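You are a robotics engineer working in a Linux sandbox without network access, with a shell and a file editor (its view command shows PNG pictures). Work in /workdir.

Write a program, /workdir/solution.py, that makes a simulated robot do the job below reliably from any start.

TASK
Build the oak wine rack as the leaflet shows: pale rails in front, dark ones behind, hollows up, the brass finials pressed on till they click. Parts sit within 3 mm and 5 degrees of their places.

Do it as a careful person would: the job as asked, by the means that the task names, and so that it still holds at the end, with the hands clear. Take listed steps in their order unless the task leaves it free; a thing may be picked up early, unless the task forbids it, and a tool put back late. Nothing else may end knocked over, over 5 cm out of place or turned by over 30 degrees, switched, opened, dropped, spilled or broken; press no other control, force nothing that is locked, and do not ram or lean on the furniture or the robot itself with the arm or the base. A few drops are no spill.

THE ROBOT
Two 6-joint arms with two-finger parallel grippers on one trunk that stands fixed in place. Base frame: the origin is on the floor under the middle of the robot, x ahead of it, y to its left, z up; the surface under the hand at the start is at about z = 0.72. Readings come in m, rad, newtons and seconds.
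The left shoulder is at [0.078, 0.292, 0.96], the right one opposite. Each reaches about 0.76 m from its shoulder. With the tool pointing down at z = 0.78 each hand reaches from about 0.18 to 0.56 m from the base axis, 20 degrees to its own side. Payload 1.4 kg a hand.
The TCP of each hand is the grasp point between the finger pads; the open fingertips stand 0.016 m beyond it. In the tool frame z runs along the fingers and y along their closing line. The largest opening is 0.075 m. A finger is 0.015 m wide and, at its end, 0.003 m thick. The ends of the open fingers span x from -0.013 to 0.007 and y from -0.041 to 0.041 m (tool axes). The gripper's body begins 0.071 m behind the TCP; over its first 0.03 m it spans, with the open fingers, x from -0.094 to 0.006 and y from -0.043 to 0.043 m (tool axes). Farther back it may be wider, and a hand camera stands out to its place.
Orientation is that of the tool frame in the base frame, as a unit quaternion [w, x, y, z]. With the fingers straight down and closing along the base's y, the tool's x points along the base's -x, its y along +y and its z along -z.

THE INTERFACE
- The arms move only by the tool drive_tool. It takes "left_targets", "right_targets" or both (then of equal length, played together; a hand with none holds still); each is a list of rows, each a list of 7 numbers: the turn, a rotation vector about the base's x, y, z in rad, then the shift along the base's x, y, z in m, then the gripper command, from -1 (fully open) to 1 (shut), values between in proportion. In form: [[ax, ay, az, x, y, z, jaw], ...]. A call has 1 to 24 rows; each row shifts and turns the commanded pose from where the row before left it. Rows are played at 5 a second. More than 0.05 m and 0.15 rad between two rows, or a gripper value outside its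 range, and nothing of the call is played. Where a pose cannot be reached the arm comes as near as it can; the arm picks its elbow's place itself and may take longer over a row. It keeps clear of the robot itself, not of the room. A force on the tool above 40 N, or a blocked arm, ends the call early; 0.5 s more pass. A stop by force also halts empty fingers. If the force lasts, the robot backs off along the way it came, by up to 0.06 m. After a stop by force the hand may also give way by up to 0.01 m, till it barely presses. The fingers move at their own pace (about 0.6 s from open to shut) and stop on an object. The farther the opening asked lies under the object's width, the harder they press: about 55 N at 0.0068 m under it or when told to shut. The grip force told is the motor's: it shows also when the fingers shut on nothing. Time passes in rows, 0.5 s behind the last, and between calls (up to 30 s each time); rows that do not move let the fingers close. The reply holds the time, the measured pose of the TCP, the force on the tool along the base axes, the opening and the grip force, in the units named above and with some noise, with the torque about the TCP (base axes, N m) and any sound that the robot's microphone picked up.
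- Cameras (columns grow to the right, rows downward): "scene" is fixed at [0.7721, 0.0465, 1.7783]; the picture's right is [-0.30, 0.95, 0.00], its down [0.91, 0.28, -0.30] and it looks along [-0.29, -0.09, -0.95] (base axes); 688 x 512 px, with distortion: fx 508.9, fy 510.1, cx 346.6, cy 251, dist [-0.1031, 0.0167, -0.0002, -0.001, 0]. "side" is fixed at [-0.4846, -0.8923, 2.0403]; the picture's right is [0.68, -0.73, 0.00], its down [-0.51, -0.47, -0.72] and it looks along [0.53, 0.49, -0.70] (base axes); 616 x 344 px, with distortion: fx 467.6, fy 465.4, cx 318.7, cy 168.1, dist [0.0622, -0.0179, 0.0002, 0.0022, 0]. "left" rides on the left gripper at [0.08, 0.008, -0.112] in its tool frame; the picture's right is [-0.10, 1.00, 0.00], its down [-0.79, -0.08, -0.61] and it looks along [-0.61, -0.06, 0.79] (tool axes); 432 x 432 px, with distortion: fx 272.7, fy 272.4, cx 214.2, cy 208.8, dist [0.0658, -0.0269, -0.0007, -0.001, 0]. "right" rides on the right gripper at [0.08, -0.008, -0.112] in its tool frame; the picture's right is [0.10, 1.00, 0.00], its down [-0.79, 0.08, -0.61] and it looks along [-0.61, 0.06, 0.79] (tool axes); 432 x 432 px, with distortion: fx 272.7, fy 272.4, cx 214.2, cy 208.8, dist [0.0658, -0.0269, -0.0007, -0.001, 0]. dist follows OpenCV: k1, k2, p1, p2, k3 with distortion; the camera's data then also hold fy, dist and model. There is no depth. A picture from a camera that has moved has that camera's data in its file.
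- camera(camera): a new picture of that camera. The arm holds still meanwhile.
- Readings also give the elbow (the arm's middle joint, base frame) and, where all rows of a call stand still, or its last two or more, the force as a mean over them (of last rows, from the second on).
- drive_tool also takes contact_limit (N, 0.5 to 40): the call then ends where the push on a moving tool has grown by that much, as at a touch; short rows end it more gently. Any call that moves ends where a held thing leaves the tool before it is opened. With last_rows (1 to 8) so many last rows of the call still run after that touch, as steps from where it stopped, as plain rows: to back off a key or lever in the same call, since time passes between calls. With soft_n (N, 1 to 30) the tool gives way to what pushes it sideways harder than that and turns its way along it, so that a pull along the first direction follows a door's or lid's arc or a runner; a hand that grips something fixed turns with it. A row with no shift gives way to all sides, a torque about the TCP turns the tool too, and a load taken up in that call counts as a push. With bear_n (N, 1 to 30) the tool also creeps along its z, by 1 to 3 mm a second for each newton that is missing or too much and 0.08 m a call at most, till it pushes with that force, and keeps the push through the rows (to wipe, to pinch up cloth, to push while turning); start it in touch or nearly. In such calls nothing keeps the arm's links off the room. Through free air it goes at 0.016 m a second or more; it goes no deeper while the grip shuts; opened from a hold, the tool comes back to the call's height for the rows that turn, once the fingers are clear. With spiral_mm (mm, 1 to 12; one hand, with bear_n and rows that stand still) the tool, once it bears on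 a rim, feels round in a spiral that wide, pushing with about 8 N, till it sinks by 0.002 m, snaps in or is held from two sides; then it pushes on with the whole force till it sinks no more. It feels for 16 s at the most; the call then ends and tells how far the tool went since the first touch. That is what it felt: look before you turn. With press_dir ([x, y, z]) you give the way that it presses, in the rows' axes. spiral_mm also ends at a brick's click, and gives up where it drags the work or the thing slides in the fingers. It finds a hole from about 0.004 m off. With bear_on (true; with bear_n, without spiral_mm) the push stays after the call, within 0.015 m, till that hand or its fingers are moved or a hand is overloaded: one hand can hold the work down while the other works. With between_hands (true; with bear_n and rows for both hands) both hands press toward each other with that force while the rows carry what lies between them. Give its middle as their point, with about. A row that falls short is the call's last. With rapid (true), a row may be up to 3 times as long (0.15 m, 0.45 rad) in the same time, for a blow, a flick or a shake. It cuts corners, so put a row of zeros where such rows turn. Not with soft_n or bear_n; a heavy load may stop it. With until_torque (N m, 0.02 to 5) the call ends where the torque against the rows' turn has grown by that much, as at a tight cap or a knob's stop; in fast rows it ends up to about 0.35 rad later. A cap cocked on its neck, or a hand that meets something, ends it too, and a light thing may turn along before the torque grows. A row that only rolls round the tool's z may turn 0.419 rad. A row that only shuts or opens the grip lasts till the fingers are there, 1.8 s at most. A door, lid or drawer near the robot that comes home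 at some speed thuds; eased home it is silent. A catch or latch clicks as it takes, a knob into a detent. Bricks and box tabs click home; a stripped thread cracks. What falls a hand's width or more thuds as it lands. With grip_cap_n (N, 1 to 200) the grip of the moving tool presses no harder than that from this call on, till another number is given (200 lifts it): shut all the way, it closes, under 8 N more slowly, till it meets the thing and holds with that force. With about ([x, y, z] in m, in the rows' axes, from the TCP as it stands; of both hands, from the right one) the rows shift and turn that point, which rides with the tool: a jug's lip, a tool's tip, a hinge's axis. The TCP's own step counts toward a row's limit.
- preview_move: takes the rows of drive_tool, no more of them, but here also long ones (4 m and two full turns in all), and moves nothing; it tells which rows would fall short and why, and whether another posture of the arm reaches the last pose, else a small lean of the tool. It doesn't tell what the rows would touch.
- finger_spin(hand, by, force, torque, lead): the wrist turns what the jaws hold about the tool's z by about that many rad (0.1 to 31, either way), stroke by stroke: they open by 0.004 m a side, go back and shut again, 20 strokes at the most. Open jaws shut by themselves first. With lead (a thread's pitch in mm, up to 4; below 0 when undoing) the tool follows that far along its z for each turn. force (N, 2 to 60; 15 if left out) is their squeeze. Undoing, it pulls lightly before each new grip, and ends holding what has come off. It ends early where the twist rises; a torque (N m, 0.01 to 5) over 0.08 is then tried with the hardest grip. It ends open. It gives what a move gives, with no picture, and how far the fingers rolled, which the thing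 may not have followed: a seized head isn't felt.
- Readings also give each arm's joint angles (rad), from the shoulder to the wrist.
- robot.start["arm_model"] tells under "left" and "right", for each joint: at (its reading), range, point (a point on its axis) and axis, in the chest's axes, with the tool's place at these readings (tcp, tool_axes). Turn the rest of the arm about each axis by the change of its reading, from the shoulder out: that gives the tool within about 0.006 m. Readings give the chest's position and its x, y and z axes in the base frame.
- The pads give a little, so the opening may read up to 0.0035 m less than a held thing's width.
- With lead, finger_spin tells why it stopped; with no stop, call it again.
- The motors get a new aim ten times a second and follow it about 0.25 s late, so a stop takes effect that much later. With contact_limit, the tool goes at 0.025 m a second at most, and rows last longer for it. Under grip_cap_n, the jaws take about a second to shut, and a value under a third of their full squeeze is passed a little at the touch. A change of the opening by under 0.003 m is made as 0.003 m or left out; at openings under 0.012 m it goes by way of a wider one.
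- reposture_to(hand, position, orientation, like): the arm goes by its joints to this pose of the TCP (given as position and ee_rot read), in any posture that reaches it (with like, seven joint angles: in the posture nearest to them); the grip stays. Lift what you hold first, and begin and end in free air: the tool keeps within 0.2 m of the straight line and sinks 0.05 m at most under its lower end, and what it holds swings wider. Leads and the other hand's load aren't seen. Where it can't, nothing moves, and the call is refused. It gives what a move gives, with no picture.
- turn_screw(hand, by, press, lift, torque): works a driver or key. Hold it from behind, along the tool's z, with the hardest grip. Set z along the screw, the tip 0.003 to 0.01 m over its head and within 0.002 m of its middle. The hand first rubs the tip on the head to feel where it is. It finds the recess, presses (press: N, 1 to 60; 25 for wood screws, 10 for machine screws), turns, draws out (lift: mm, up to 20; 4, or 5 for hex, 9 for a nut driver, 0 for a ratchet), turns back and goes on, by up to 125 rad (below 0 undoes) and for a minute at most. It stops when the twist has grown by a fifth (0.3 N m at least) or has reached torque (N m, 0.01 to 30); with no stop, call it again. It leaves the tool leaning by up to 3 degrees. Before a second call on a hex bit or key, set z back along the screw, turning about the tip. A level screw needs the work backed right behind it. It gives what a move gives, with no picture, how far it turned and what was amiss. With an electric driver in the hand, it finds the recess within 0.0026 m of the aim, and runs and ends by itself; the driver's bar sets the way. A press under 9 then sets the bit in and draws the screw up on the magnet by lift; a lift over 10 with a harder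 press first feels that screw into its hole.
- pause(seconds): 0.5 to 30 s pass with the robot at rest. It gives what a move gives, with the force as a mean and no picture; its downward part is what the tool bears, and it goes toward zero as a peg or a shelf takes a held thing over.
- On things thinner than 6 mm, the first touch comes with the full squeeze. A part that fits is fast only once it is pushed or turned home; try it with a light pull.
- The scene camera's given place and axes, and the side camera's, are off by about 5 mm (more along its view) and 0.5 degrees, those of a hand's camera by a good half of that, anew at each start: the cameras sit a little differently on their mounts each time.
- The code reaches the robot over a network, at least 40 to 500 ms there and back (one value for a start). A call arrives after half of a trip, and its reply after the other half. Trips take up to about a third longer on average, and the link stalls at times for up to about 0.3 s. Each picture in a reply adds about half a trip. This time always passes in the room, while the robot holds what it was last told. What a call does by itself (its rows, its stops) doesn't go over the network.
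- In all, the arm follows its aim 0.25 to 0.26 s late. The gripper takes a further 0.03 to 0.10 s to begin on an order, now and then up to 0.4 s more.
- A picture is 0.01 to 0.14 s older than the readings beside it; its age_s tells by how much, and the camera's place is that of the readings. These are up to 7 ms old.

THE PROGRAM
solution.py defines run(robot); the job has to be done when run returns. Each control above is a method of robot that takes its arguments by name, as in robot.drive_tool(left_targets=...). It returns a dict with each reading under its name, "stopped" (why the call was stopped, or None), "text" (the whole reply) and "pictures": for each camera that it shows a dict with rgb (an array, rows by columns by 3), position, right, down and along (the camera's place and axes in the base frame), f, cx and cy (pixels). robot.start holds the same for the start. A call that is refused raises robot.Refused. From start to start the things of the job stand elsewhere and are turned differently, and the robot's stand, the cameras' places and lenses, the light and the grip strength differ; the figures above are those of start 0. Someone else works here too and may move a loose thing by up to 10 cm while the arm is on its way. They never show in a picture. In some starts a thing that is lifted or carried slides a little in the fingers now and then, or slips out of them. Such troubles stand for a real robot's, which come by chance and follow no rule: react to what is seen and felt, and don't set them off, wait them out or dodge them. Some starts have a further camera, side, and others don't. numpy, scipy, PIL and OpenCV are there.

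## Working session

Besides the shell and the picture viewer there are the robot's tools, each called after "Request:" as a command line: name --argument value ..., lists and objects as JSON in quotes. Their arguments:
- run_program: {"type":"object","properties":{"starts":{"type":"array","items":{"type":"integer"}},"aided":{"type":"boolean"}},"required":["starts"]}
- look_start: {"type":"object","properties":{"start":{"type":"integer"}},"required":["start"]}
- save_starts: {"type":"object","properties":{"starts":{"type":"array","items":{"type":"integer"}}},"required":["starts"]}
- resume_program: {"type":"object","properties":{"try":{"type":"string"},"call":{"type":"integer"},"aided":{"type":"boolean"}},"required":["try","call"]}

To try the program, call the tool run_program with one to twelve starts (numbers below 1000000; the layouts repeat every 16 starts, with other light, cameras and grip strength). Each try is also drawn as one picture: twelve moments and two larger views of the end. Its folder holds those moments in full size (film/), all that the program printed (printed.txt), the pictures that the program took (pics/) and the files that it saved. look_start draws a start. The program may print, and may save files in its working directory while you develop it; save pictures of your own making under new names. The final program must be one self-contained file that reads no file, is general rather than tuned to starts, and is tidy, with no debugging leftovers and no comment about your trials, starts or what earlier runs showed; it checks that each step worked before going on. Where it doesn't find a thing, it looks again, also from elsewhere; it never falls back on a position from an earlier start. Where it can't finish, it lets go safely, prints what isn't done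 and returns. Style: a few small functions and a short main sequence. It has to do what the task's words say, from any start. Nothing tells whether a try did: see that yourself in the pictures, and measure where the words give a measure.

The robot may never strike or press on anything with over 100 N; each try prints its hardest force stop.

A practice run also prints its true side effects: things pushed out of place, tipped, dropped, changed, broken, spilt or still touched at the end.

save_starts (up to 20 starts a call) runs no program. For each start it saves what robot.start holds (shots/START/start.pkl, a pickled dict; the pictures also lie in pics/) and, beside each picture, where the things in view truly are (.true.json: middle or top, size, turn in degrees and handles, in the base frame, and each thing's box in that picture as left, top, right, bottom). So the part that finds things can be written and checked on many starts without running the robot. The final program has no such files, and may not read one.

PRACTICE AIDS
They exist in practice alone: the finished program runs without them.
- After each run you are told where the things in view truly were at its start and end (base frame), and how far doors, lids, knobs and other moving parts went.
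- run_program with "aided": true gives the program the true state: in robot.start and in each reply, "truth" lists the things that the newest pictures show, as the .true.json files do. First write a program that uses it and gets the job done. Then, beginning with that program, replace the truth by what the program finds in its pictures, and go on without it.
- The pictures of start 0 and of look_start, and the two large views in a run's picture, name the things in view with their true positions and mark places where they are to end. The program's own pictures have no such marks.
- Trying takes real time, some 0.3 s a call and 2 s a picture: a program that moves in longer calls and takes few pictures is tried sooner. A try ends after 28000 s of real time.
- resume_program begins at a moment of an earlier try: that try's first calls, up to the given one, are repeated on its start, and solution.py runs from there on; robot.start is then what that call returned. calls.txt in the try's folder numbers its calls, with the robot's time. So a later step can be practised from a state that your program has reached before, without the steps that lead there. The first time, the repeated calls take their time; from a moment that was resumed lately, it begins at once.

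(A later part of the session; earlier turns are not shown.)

```bash
cd /workdir; cat runs/009_start14/log.txt | grep -v '^  travel' | sed 's/  */ /g' | cut -c1-200 | head -120
```

```text
left 0.8672839506172839 [-0.73 -0.96 -1.8 0.02 1.04 -0.25]
right 0.8668965517241379 [ 1.46 1.43 -0.12 -0.31 3.63 0.11]
 look#2 ['left'] [0.82] l d[ 2.58 -4.22 -1.2 -18.5 -2.33 -2.37]
 look#3 ['right'] [0.8] r d[-1.59 -1.65 -0.54 11.42 9.15 0.78]
call 6
== dark rail [0, 1] r p[0 0 9] z[ 0.5 0. -0.9] y[0. 1. 0.] c0.48 s0 r p[0 0 9] z[ 0.5 0. -0.9] y[0. 1. 0.] c0.27 s10
 look#4 ['right'] [0.87] r d[ 4.37 -9.84 -1.5 -21.76 6.63 -2.07] | dark rail 0.75 d[ 0.12 -0.06 -0.36 0.52 -4.85 -2.04] est-true [ 0.46 0.28 -0.34] tilt 0
 slide [ 11.55 12.12 -20.39] left [-1.23 0.04 0.93 1.52 1.49 5.85] F [-1.2, -0.6, 0.0] w 43.9
 look#5 ['right'] [0.87] r d[ 0.79 0.24 0.5 -0.16 -0.34 -0.12] | dark rail 0.86 d[-0.02 -0.07 0.05 0.07 1.08 0.38] est-true [ 0.43 0.2 -0.28] tilt 0
 slide [ 7.03 -0.29 -15.06] left [-0.79 -3.46 0.15 -0.34 5.16 -5.21] F [-2.0, -0.4, 0.0] w 43.9
 step want [-7.84 0. 0. 7.5 0. 0. ] got [-9.5 -0.51 -0.55 13.65 4.24 -2.35] lead [-5.43 13.2 -9.23 4.9 5.77 -4.55] F [-1.0, 0.1, 0.9]
 settle [-0.79 -3.46 0.15 -0.02 0.31 -0.31] -> [ 0.4 0.1 0.94 0.11 -0.38 0.02]
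 slide [ 0. 0. 40.] left [ 1.88 1.01 1.03 5.59 -10.17 -0.77] F [0.0, -0.1, -1.5] w 23.4
 look#6 ['right'] [0.87] r d[ 0.15 0.18 -0.29 1.89 0.95 -1.14] | dark rail 0.88 d[ 0.82 0.26 -0.06 0.95 -2.63 -0.77] est-true [ 0.29 0.35 -0.37] tilt 1
 look#7 ['right', 'left', 'scene'] [0.87, 0.83, 0.89] l d[-0.98 -0.88 -1.63 7.86 3.73 -0.67] r d[-0.07 -1.88 1.32 -4.97 -0.04 0.88] | dark rail 0.87 d[-0.08 -2.34 1.65 -4.76 1.77 0.38] est-true [ 0.39
 slide [ -0.44 5.51 -14.43] left [ 0.93 2.1 5.17 8.33 -8.39 -1.13] F [0.8, 0.4, 0.3] w 23.4
 look#8 ['right', 'left'] [0.77, 0.87] l d[-0.47 -0.2 0.06 0.5 -0.23 0.31] r d[-0.19 0.07 -0.39 2.34 1.17 0.83] | dark rail 0.91 d[-0.19 0.1 -0.41 2.62 0.7 0.14] est-true [-0.19 -0.06 0.42] tilt 1
 step want [ 0. 0. -11.15 0. 5.12 0. ] got [ 3.19 -1.12 -5.83 -3.7 -1.55 -3.54] lead [ 3.01 8. -17.23 -10.23 16.01 -1.25] F [-2.1, -1.2, 0.1]
 step want [ 0. 0. -4.85 0. 0. 6.88] got [ -0.39 0.51 -15.41 0.56 5.14 5.83] lead [ 3.4 7.5 -6.67 -10.8 10.87 7. ] F [-5.0, -2.4, -0.9]
 step want [0. 3.43 0. 9.76 0. 2.66] got [ 0.94 3.75 -8.44 21.21 3.5 6.7 ] lead [ 2.45 7.18 1.76 -0.4 7.37 2.97] F [0.0, -0.6, -0.4]
 step want [ 0. 3.82 0. 0. -7.2 -6.17] got [ 0.38 0.48 0.56 0.5 -10.52 -9.05] lead [ 2.08 10.52 1.21 -0.89 -5.18 -3.07] F [0.0, -1.5, 0.4]
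 step want [ 0. 3.2 0. 0. -2.88 0. ] got [-0.26 0.56 0.28 -0.17 -0.06 -0.22] lead [ 2.34 13.17 0.93 -0.72 -8. -2.86] F [-0.6, -0.5, -0.2]
 step want [ 0. 0. 0. 0. -3.05 0. ] got [ 0.13 0.95 6.31 -1.14 -3.08 -0.09] lead [ 2.21 12.22 -5.39 0.42 -7.97 -2.77] F [-0.1, 0.3, 0.0]
 step want [ 0. 0. 0. -6.41 0. 0. ] got [-0.18 1. 0.65 -6.8 -2.22 0.85] lead [ 2.4 11.22 -6.03 -10.66 -5.75 -3.62] F [-2.1, -1.6, -0.3]
 settle [ 1.04 1.65 0.84 0.99 1.48 1.19 0.23 -0.36] -> [-0.11 0.47 0.08 -0.01 0.24 0.45 0.24 -0.1 ]
 look#9 ['right', 'left'] [0.78, 0.86] l d[-0.22 -0.07 -0.37 0.76 0.28 0.22] r d[ 0.2 0.08 -0.3 -0.79 -1.77 0.41] | dark rail 0.89 d[ 0.2 0.09 -0.32 -0.81 -2.08 0.32] est-true [ 0.14 -0.8 0.76] tilt 0
 step want [ 0. 20.61 0. 0. 0. 0. ] got [ 2.32 5.1 4.24 -5.63 -3.07 0.97] lead [ 1.35 26.52 -10.38 -3.88 -3.87 -4.2 ] F [-2.0, -1.1, 0.2]
 step want [ 0. 14.2 0. 0. 0. 0. ] got [ -1.26 7.61 -11.86 9.52 3.92 -0.77] lead [ 2.61 33.12 1.48 -13.4 -7.79 -3.43] F [-4.1, -3.5, 2.6]
 slide [-0.64 0.01 8.21] left [ 0.7 0.09 9. 7.6 -5.7 -2.55] F [2.8, 1.4, -1.2] w 23.4
 look#10 ['right', 'left'] [0.77, 0.86] l d[-0.17 -0.04 -0.25 0.36 0.12 0.2 ] r d[ 0.4 -0.18 0.03 3.62 1.53 -2.21] | dark rail 0.92 d[ 0.39 -0.13 0.01 3.97 1.19 -2.4 ] est-true [-0.36 -0.28 1.01] tilt
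 step want [ 0. -13.18 0. 0. 0. 0. ] got [ 2.26 -13.68 0.68 2.94 -1.54 2.11] lead [ -0.33 -31.43 9.4 -3.44 11.88 3.86] F [1.6, 1.7, -1.3]
 settle [-0.26 -0.13 1.87 -0.25 -0.15 2.09 0.14 -0.28] -> [ 0.22 0.02 0.16 -0.06 -0.01 -0. -0.11 0.09]
 look#11 ['right', 'left'] [0.79, 0.85] l d[-0.11 -0.06 -0.14 -0.19 0.33 -0.2 ] r d[ 0.06 -0.11 0.2 0.36 -0.04 0.25] | dark rail 0.89 d[ 0.06 -0.11 0.21 0.57 -0.27 0.38] est-true [-0.12 -0.52 0.93] ti
 step want [ 0. 22.14 0. 0. 0. 0. ] got [ 1.42 12.61 3.33 -3.88 1.05 2.75] lead [-0.49 23.98 5.72 1.62 9.52 2.25] F [-0.5, -0.5, 0.3]
 step want [0. 9.72 0. 0. 0. 0. ] got [ -0.21 13.22 7.27 -15.92 -0.01 -1.81] lead [-0.27 20.48 -1.55 17.55 9.54 4.05] F [-0.8, -1.0, -0.3]
 slide [ 0.82 0.49 -21.65] left [ 0.7 0.58 4.76 1.52 -7.54 2.15] F [0.7, 0.2, 0.3] w 23.4
 slide [ 0.37 -21.98 39.27] left [ 4.01 -1.03 5.31 9.91 -13.99 0.33] F [2.2, 1.3, 0.1] w 44.6
 look#12 ['right', 'left'] [0.75, 0.87] l d[-0.07 -0.01 -0.24 0.27 0.59 0.01] r d[-0.33 0.4 0.12 2.88 0.78 2.8 ] | dark rail 0.92 d[-0.11 -0.25 0.46 -0.08 -3.01 3.3 ] est-true [-0.11 -0.25 0.46] tilt 
call 49
== pale rail [2, 3] l p[0 0 9] z[ 0. 0. -1.] y[0. 1. 0.] c0.32 s0 l p[0 0 9] z[ 0. 0. -1.] y[0. 1. 0.] c0.24 s10
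 look#13 ['left'] [0.92] l d[ 1.99 0.95 0.02 -3.77 -1.22 1.69] | pale rail 0.98 d[ 0.14 -0.18 -0.03 -0.24 0.7 -3.44] est-true [ 0.11 -0.17 0.33] tilt 0
 slide [ -0.57 0.8 -26.47] left [ 2.12 -1.14 2.73 -2.39 -6.6 -0.54] F [0.6, -0.2, 1.2] w 43.9
 look#14 ['left'] [0.9] l d[-0.98 0.46 -0.67 0.38 4.22 0.42] | pale rail 0.95 d[-0.09 0.06 -0.02 -0.56 -0.47 -0. ] est-true [ 0.02 -0.11 0.31] tilt 0
 slide [ 3. -1.52 -14.62] left [ 1.68 -1.01 2.88 -2.04 -7.07 -5.15] F [0.2, -0.4, 0.9] w 43.9
 step want [ 0. -8.8 0. 0. -2.37 0. ] got [-0.69 -3.46 4.91 -5.34 -2.06 -1.79] lead [ 1.22 -19.79 5.95 -5.1 -8.72 -2.25] F [0.3, -0.5, -1.4]
 step want [ 0. -10.37 0. 0. 0. 3.2 ] got [ 0.99 -11.1 1.7 -1.32 -3.3 4.96] lead [ 0.24 -19.07 4.25 -3.77 -5.42 4.19] F [0.8, 0.5, -0.6]
 settle [ 1.68 -1.01 2.88 -0.12 -0.42 -0.31] -> [ 0.57 0.27 -0.03 0.4 0.2 -0.29]
 slide [ 0. 0. 40.] left [ 0.83 -0.11 1.57 -0.93 -2.56 1.9 ] F [-0.5, -0.7, -1.2] w 23.8
 look#15 ['left'] [0.9] l d[ 1.01 0.18 -0.32 -0.29 -2.68 -0.09] | pale rail 0.93 d[ 1.15 0.35 -0.03 4.97 -5.06 -2.56] est-true [ 0.31 -0.05 -0.29] tilt 0
 look#16 ['left', 'right', 'scene'] [0.81, 0.88, 0.89] l d[-1. 0.45 -0.65 1.55 7.08 -0.98] r d[ 1.49 0.34 3.68 7.19 -10.43 0.48] | pale rail 0.79 d[-1.06 0.49 -0.53 0.22 4. -0.83] est-true [-0.43 0.36
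 slide [ -0.6 -2.36 -12.44] left [ 2.32 -2.19 4.66 -2.88 -5.81 0.32] F [1.5, 0.2, 1.6] w 23.8
 look#17 ['left', 'right'] [0.81, 0.88] l d[-0.12 1.2 -0.46 3.45 2.15 -0.62] r d[-0.15 0.01 0.1 -0.33 0.37 -0.16] | pale rail 0.82 d[-0.15 1.25 -0.43 3.42 2.92 -0.49] est-true [-0.53 -0.54 -0.09] tilt
 step want [ 0. 0. -17.17 0. 0. 0. ] got [-1.54 1.51 -5.27 -3.35 1.25 -1.29] lead [ -3.43 14.24 -19.59 4.85 4.36 4.21] F [-1.3, 1.6, -0.4]
 step want [ 0. 0. -12.6 0. 0. 0. ] got [ -0.25 5.54 -18.43 1.77 0.34 -0.06] lead [ -3.18 8.7 -13.77 3.08 4.02 4.27] F [-0.6, 1.4, -1.5]
 step want [0. 0. 0. 5.33 0. 0. ] got [-0.12 -0.01 -0.28 3.28 -0.15 -0.08] lead [ -3.06 8.7 -13.49 13.1 4.17 4.35] F [-0.1, 0.7, -0.8]
 settle [ 2.18 -3. 0.68 1.96 -2.55 1.07 -0.25 -0.35] -> [-0.49 0.27 0.49 -0.38 0.36 0.26 0.15 0.01]
 look#18 ['left', 'right'] [0.8, 0.86] l d[ 0.07 -0.3 0.03 -0.36 -0.42 -1.4 ] r d[-0.1 -0.01 0.03 -0.3 0.07 -0.02] | pale rail 0.79 d[ 0.07 -0.3 0.03 -0.35 0.14 -1.28] est-true [-0.64 0.38 0.71] tilt 
 step want [0. 0. 0. 3.57 0. 0. ] got [-1.11 -0.58 0.08 -1.71 1.76 0.66] lead [ -3.28 8.51 -13.56 16.79 4.06 1.88] F [0.3, 0.6, -0.7]
 step want [0. 0. 0. 3.63 0. 0. ] got [ 0.26 -0.51 -0.04 12.33 -1.52 0.07] lead [ -3.55 9.02 -13.51 8.09 5.58 1.81] F [-1.2, 1.3, -0.8]
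 step want [ 0. 0. -6.99 0. 0. 0. ] got [-0.57 1.51 -5.02 2.1 1.91 -0.29] lead [ -2.98 7.51 -15.49 5.99 3.66 2.1 ] F [-1.2, 2.2, -0.9]
 step want [ 0. 0. -4.12 0. 0. 0. ] got [ 0.62 1.9 -12.26 1.23 -0.42 -0.24] lead [-3.6 5.61 -7.34 4.76 4.08 2.34] F [-0.7, 1.0, -1.4]
 step want [0. 4.4 0. 5.77 0. 0. ] got [-0.31 7.34 0. 5.44 -0.36 1.04] lead [-3.28 11.51 -7.35 11.38 4.44 1.3 ] F [-1.5, 0.4, -0.2]
 settle [-0.64 0.49 0.49 -0.31 0.57 0.24 0.17 0. ] -> [-0.21 -0.24 0.07 -0.13 0.38 0.39 -0.21 -0.28]
 look#19 ['left', 'right'] [0.82, 0.87] l d[-0.15 -0.07 0.03 0.1 0.55 -1.37] r d[ 0.04 -0.05 0.07 -0.06 0.04 -0.5 ] | pale rail 0.79 d[-0.15 -0.07 0.01 0.14 0.64 -1.27] est-true [ 0.04 -0.39 0.18] til
 step want [ 0. 28.24 0. 0. 0. 0. ] got [-2.32 21.85 0.7 -6.88 1.65 -3.18] lead [-2.56 18.3 -8.62 16.95 4.03 3.35] F [-0.5, 0.8, -0.8]
 step want [0. 9.99 0. 0. 0. 0. ] got [ 0.37 9.68 -1.52 -3.59 -0.24 1.29] lead [-2.93 18.61 -7.1 20.54 4.27 2.06] F [-0.1, 1.3, -0.2]
 slide [ 0.31 -0.38 -23.06] left [ 0.02 0.44 3.75 -0.01 -0.35 0.19] F [-0.5, 0.0, 0.0] w 23.8
 slide [ 0.34 -0.09 45. ] left [ 1.75 -0.62 1.93 -5.82 -4.49 -0.2 ] F [0.5, 0.1, -1.2] w 43.6
 look#20 ['left', 'right'] [0.86, 0.9] l d[ 0.49 0.61 -0.1 0.48 1.41 0.49] r d[-0.02 0.02 0.02 0. 0.23 0.01] | pale rail 0.94 d[-0.48 0.36 0.18 0.21 -2.45 0.83] est-true [-0.48 0.36 0.18] tilt 0
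call 89
== post [0] l p[ 0 0 20] z[-0.3 0. -1. ] y[-0. -1. -0.] c0.00 s0 l p[ 0 0 20] z[-0.3 0. -1. ] y[-0. -1. -0.] c0.01 s0
 look#21 ['left'] [0.83] l d[0.47 0.72 0.93 3.13 0.59 2.53] | post 0.67 d[ 0.64 -0.19 -0.45 0.05 -1.79 -0.03] est-true [ 0.67 0.04 -0.48] tilt 0
 slide [ 8.66 1.74 -25.34] left [ 2.54 0.08 3.45 -0.88 -5.71 6.75] F [-0.3, -0.2, 1.1] w 43.6
 look#22 ['left'] [0.82] l d[-0.56 -0.04 -0.55 -0.81 3.57 1.03] | post 0.55 d[ 0.38 0.06 -0.52 -0.56 -0.01 -0.33] est-true [ 1.04 0.11 -1. ] tilt 0
 slide [ 8.02 1.41 -13.89] left [ 1.94 -0.48 3.73 -0.46 -9.48 3.29] F [-1.4, -0.2, 0.4] w 43.6
 step want [ -2.74 -13.73 0. 0. 0. -5.21] got [ -2.97 -14.51 -0.94 0.66 -3.07 -7.04] lead [ -3.59 -13.68 -7.29 -5.73 -1.65 -10.66] F [0.6, -0.6, -1.7]
 settle [ 1.94 -0.48 3.73 -0.03 -0.57 0.2 ] -> [-0.28 -0.29 0.8 0.04 0.22 -0.16]
 slide [ 0. 0. 40.] left [-0.63 -0.32 -1.29 -1.15 5.08 0.17] F [0.0, 0.2, -1.3] w 22.4
 look#23 ['left'] [0.8] l d[ 1.23 -0.49 -0.95 -0.9 -2.27 -1.99] | post 0.54 d[ 0.7 -0.73 -3.19 22.95 -43.55 -1.28] est-true [ 0.51 0.03 -3.93] tilt 1
 look#24 ['left', 'right', 'scene'] [0.79, 0.91, 0.89] l d[-0.76 0.53 -0.98 0.58 7.48 -5.19] r d[ 0.54 0.62 1.32 1.95 -2.41 1.41] | post 0.37 d[ -1.64 0.96 -0.02 -7.62 -7.04 -12.97] est-true [-1.19 0.
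 slide [ 0.2 -2.26 -13.06] left [-4.52 1.63 -1.67 8.01 17.52 6.09] F [-0.6, 0.8, -0.6] w 22.4
 look#25 ['left', 'right'] [0.77, 0.92] l d[ 0.62 0.66 0.12 3.14 -3.86 1.84] r d[-0.37 0.63 0.49 -0.65 -0.91 -0.31] | post 0.32 d[ 0.45 0.8 0.2 3.6 -0.84 0.54] est-true [-1.05 0.12 -2.2 ] tilt 3
 step want [ 0. 7.95 0. 10.67 0. -18.56] got [ -0.58 14.86 -1.15 14.01 -0.09 -13.71] lead [ -4.22 9.75 -7.04 7.71 7.29 -14.97] F [-1.5, 0.3, 0.2]
 step want [ 0. -5.92 0. 0. 0. -4.8 ] got [ -0.2 -1.43 -2.57 5.01 1.68 -12.9 ] lead [ -4.02 -18.94 -4.48 2.71 5.61 -6.87] F [2.1, -1.1, 0.2]
 step want [ 0. 0. -4.97 0. 0. 0. ] got [ 0.47 -1.97 -3.37 -0.46 0.44 0.28] lead [ -4.49 -16.97 -13.5 3.17 5.17 -7.15] F [-0.1, -0.7, -0.7]
 settle [-3.6 0.03 -1.52 0.18 0.73] -> [ 0.22 -0.08 0.23 -0.07 -0.21]
 look#26 ['left', 'right'] [0.78, 0.91] l d[-0.6 0.12 -0.06 0.13 2.6 -3.7 ] r d[-0.51 -0.12 0.39 -2.49 -0.44 -2.16] | post 0.29 d[-0.53 0.13 -0.33 2.8 2.71 -3.66] est-true [-1.33 0.55 -1.9 ] tilt 4
 step want [ 0. 22.43 0. 0. 0. 0. ] got [-2.17 18.13 -1.61 -6.64 2.47 -2.47] lead [ -2.95 18.74 -11.85 9.75 3.58 -5.74] F [-2.5, 0.5, 0.1]
 step want [0. 6.39 0. 0. 0. 0. ] got [ 0.48 5.54 -5.38 -0.67 -1.92 0.14] lead [-3.43 19.59 -6.47 10.43 5.5 -5.89] F [0.1, -0.2, 1.0]
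 slide [ -1.41 0.96 -12.62] left [-1.05 0.44 1.93 0.3 9.3 1.41] F [1.5, -1.6, -0.2] w 22.4
 slide [-8.22 5.11 43.95] left [ 2.22 1.52 2.71 0.73 -6.23 7.69] F [-0.6, -0.3, -1.0] w 44.6
 look#27 ['left', 'right'] [0.8, 0.94] l d[-0.18 -0.09 0.4 -0.42 2.35 1.24] r d[ 0.83 1.13 -1.34 3.74 10.96 4.45] | post 0.47 d[-0.4 0.31 0.76 8.12 -4.95 0.02] est-true [-0.5 0.14 0.76] tilt 0
call 121
== post [1] r p[ 0 0 20] z[ 0.3 0. -1. ] y[0. 1. 0.] c0.00 s0 r p[ 0 0 20] z[ 0.3 0. -1. ] y[0. 1. 0.] c0.01 s0
 look#28 ['right'] [0.84] r d[-1.07 1.72 -5.92 0.6 7.1 -3.56] | post 0.7 d[ 0.53 -0.9 -1.74 -2.51 9.1 -21.88] est-true [ 0.47 0.79 -1.73] tilt 0
 slide [ 10.25 -7.21 -21.49] left [ 1.63 -0.53 2.33 1.45 -5.37 -1.36] F [0.3, -0.4, 0.3] w 43.9
 look#29 ['right'] [0.82] r d[-0.68 0.84 3.18 -3.34 -8.07 3.22] | post 0.52 d[ 0.1 -0.03 0.07 -0.85 -3.67 15.84] est-true [ 0.49 0.77 -1.66] tilt 0
 slide [ 6.68 -2.74 -18.19] left [ 3.25 -0.27 3.05 2.22 -13.96 3.53] F [-0.4, 0.0, 1.2] w 43.9
 step want [ 0. -13.06 0. -4.12 2.57 -2.32] got [ -1.95 -16.86 0.06 -4.85 6. -4.92] lead [ -4.54 -10.65 6.22 -11.26 7.32 -5.53] F [2.4, 0.1, -1.3]
 settle [ 3.25 -0.27 3.05 0.13 -0.84 0.21] -> [-0.27 0. -0.38 0.05 0.34 -0.05]
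 slide [ 0. 0. 40.] left [-0.26 -0.01 -1.3 0.58 3.87 0.13] F [-0.7, -0.1, -1.4] w 22.4
 look#30 ['right'] [0.84] r d[ 1.82 0.09 -2.21 -0.59 -7.24 -3.35] | post 0.54 d[ 1.55 0.19 -2.54 -12.75 -46.59 -3.21] est-true [ 1.32 1.27 -4.93] tilt 0
 look#31 ['right', 'left', 'scene'] [0.78, 0.88, 0.91] l d[ 1.72 1.17 -2.98 10.91 0.3 0.51] r d[-2.58 0.41 -0.39 14.8 20.69 -0.17] | post 0.42 d[ -3.54 0.28 0.3 22.72 -11.41 -6.89] est-true [ 0.02 -0.
 slide [ 1.96 2.43 -15.14] left [-1.61 -1.31 -0.74 -9.75 5.37 0.36] F [-0.7, -1.2, -0.3] w 22.4
 look#32 ['right', 'left'] [0.76, 0.88] l d[ 3.52 -0.36 -4.69 14.03 -35.14 -2.22] r d[ 0.7 -0.63 0.21 -14.84 -0.32 -4.63] | post 0.4 d[ 0.15 -0.96 1.11 -0.68 -8.36 -15.93] est-true [-1.43 -0.64 -2.18]
 step want [0. 8.55 0. 0. 0. 5.55] got [ 2.4 12.51 -12.94 1.38 -2.77 7.65] lead [ 3.63 14.55 -0.12 -5.38 -8.31 3.85] F [-0.6, -0.7, -0.2]
 step want [0. 3.42 0. 9.68 0. 0. ] got [ 0.19 3.61 0.09 15.51 -0.29 -1.06] lead [ 3.44 14.36 -0.22 5.22 -8.02 4.91] F [-0.9, 0.0, -0.7]
 step want [ 0. 0. -4.95 0. 0. 0. ] got [ 0.94 9.51 -19.58 12.25 -2.25 1.36] lead [ 2.5 4.85 2.73 -7.04 -5.77 3.55] F [-3.7, -2.0, -0.3]
 settle [-0.05 0.46 -1.53 -0.36 0.56] -> [ 0.41 0.16 -0.21 0.14 -0.07]
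 look#33 ['right', 'left'] [0.66, 0.88] l d[-0.05 -0.16 0.02 -0.06 -0.08 -0.36] r d[ 0.12 0.02 0.12 -0.01 -0.48 -0.03] | post 0.37 d[ 0.13 0.02 0.11 -0.01 -0.48 -0.03] est-true [-0.85 -0.17 -2.36] til
 step want [ 0. 25.66 0. 0. 0. 0. ] got [ 0.2 17.19 -1.23 -1.07 0.31 -0.39] lead [ 2.49 22.92 4.44 -5.73 -5.89 4.57] F [0.1, -0.4, 2.3]
 step want [ 0. 10.13 0. 0. 0. 0. ] got [ 0.03 9.14 -15.5 12.02 0.39 0.23] lead [ 2.46 23.92 19.94 -17.75 -6.28 4.34] F [-3.3, -1.6, 3.1]
 slide [-0.65 -0.32 8.74] left [ 0.42 0.65 6.87 8.59 -8.33 4.1 ] F [1.5, 0.8, -1.3] w 22.4
 look#34 ['right', 'left'] [0.23, 0.88] l d[-0.01 -0.23 0.01 -0.14 0.08 -0.18] r d[ 0.11 0.14 0.1 0.72 -0.53 0.1 ] | post 0.32 d[ 0.12 0.15 0.1 0.72 -0.53 0.1 ] est-true [-0.3 -0.49 -1.72] tilt 5
 step want [ 0. -10.11 0. -2.72 0. 7.09] got [ 0.7 -11.68 1.91 -1.92 2.12 6.7 ] lead [ 0.88 -28.19 10.02 -7.27 8.17 6.34] F [0.4, 0.5, -1.0]
 settle [ 0.51 0.79 1.89 0.31 -0.31] -> [ 0.75 0.08 -0.03 0.01 0.05]
 look#35 ['right', 'left'] [0.31, 0.87] l d[ 0.1 -0.06 0.05 -0.11 -0.2 -0. ] r d[-0.02 0.05 0.05 0.35 -0.03 0.06] | post 0.36 d[-0.02 0.06 0.05 0.35 -0.03 0.06] est-true [-0.62 -1.31 -1.87] tilt 4
 step want [ 0. 24.58 0. 0. 0. 0. ] got [ 0.77 16.11 -0. -0.75 0.84 3.29] lead [ 0.79 22.92 9.77 -6.33 7.05 3.14] F [-1.8, -0.5, 1.8]
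 step want [ 0. 10.69 0. 0. 0. 0. ] got [ 0.67 3.59 -4.96 3.31 -0.14 0.22] lead [ 0.12 30.02 14.73 -9.64 7.19 2.92] F [-1.9, -1.6, 3.8]
 slide [ 0.62 -0.3 9.09] left [ 2.9 0.93 7.82 8.95 -20.69 2.67] F [0.0, 1.4, -1.1] w 22.4
```

```bash
cd /workdir && ls && wc -l src/*.py lib.py dev.py solution.py
```

```text
__pycache__
dev.py
dev0.py
dv.py
fits.pkl
fits2.pkl
geo_fit.py
kin0.py
lib.py
lib0.py
mont.py
pics
runs
shots
solution.py
src
src_old
start0
t1.py
t10.py
t2.py
t3.py
t4.py
t5.py
t6.py
t7.py
t8.py
t9.py
v
   68 src/a_geom.py
  191 src/b_shapes.py
  162 src/c_vision.py
  116 src/d_belief.py
   38 src/e_kit.py
   92 src/f_body.py
   80 src/g_arm.py
  184 src/h_rig.py
  109 src/i_plan.py
  168 src/j_skills.py
   25 lib.py
   83 dev.py
   20 solution.py
 1336 total
```

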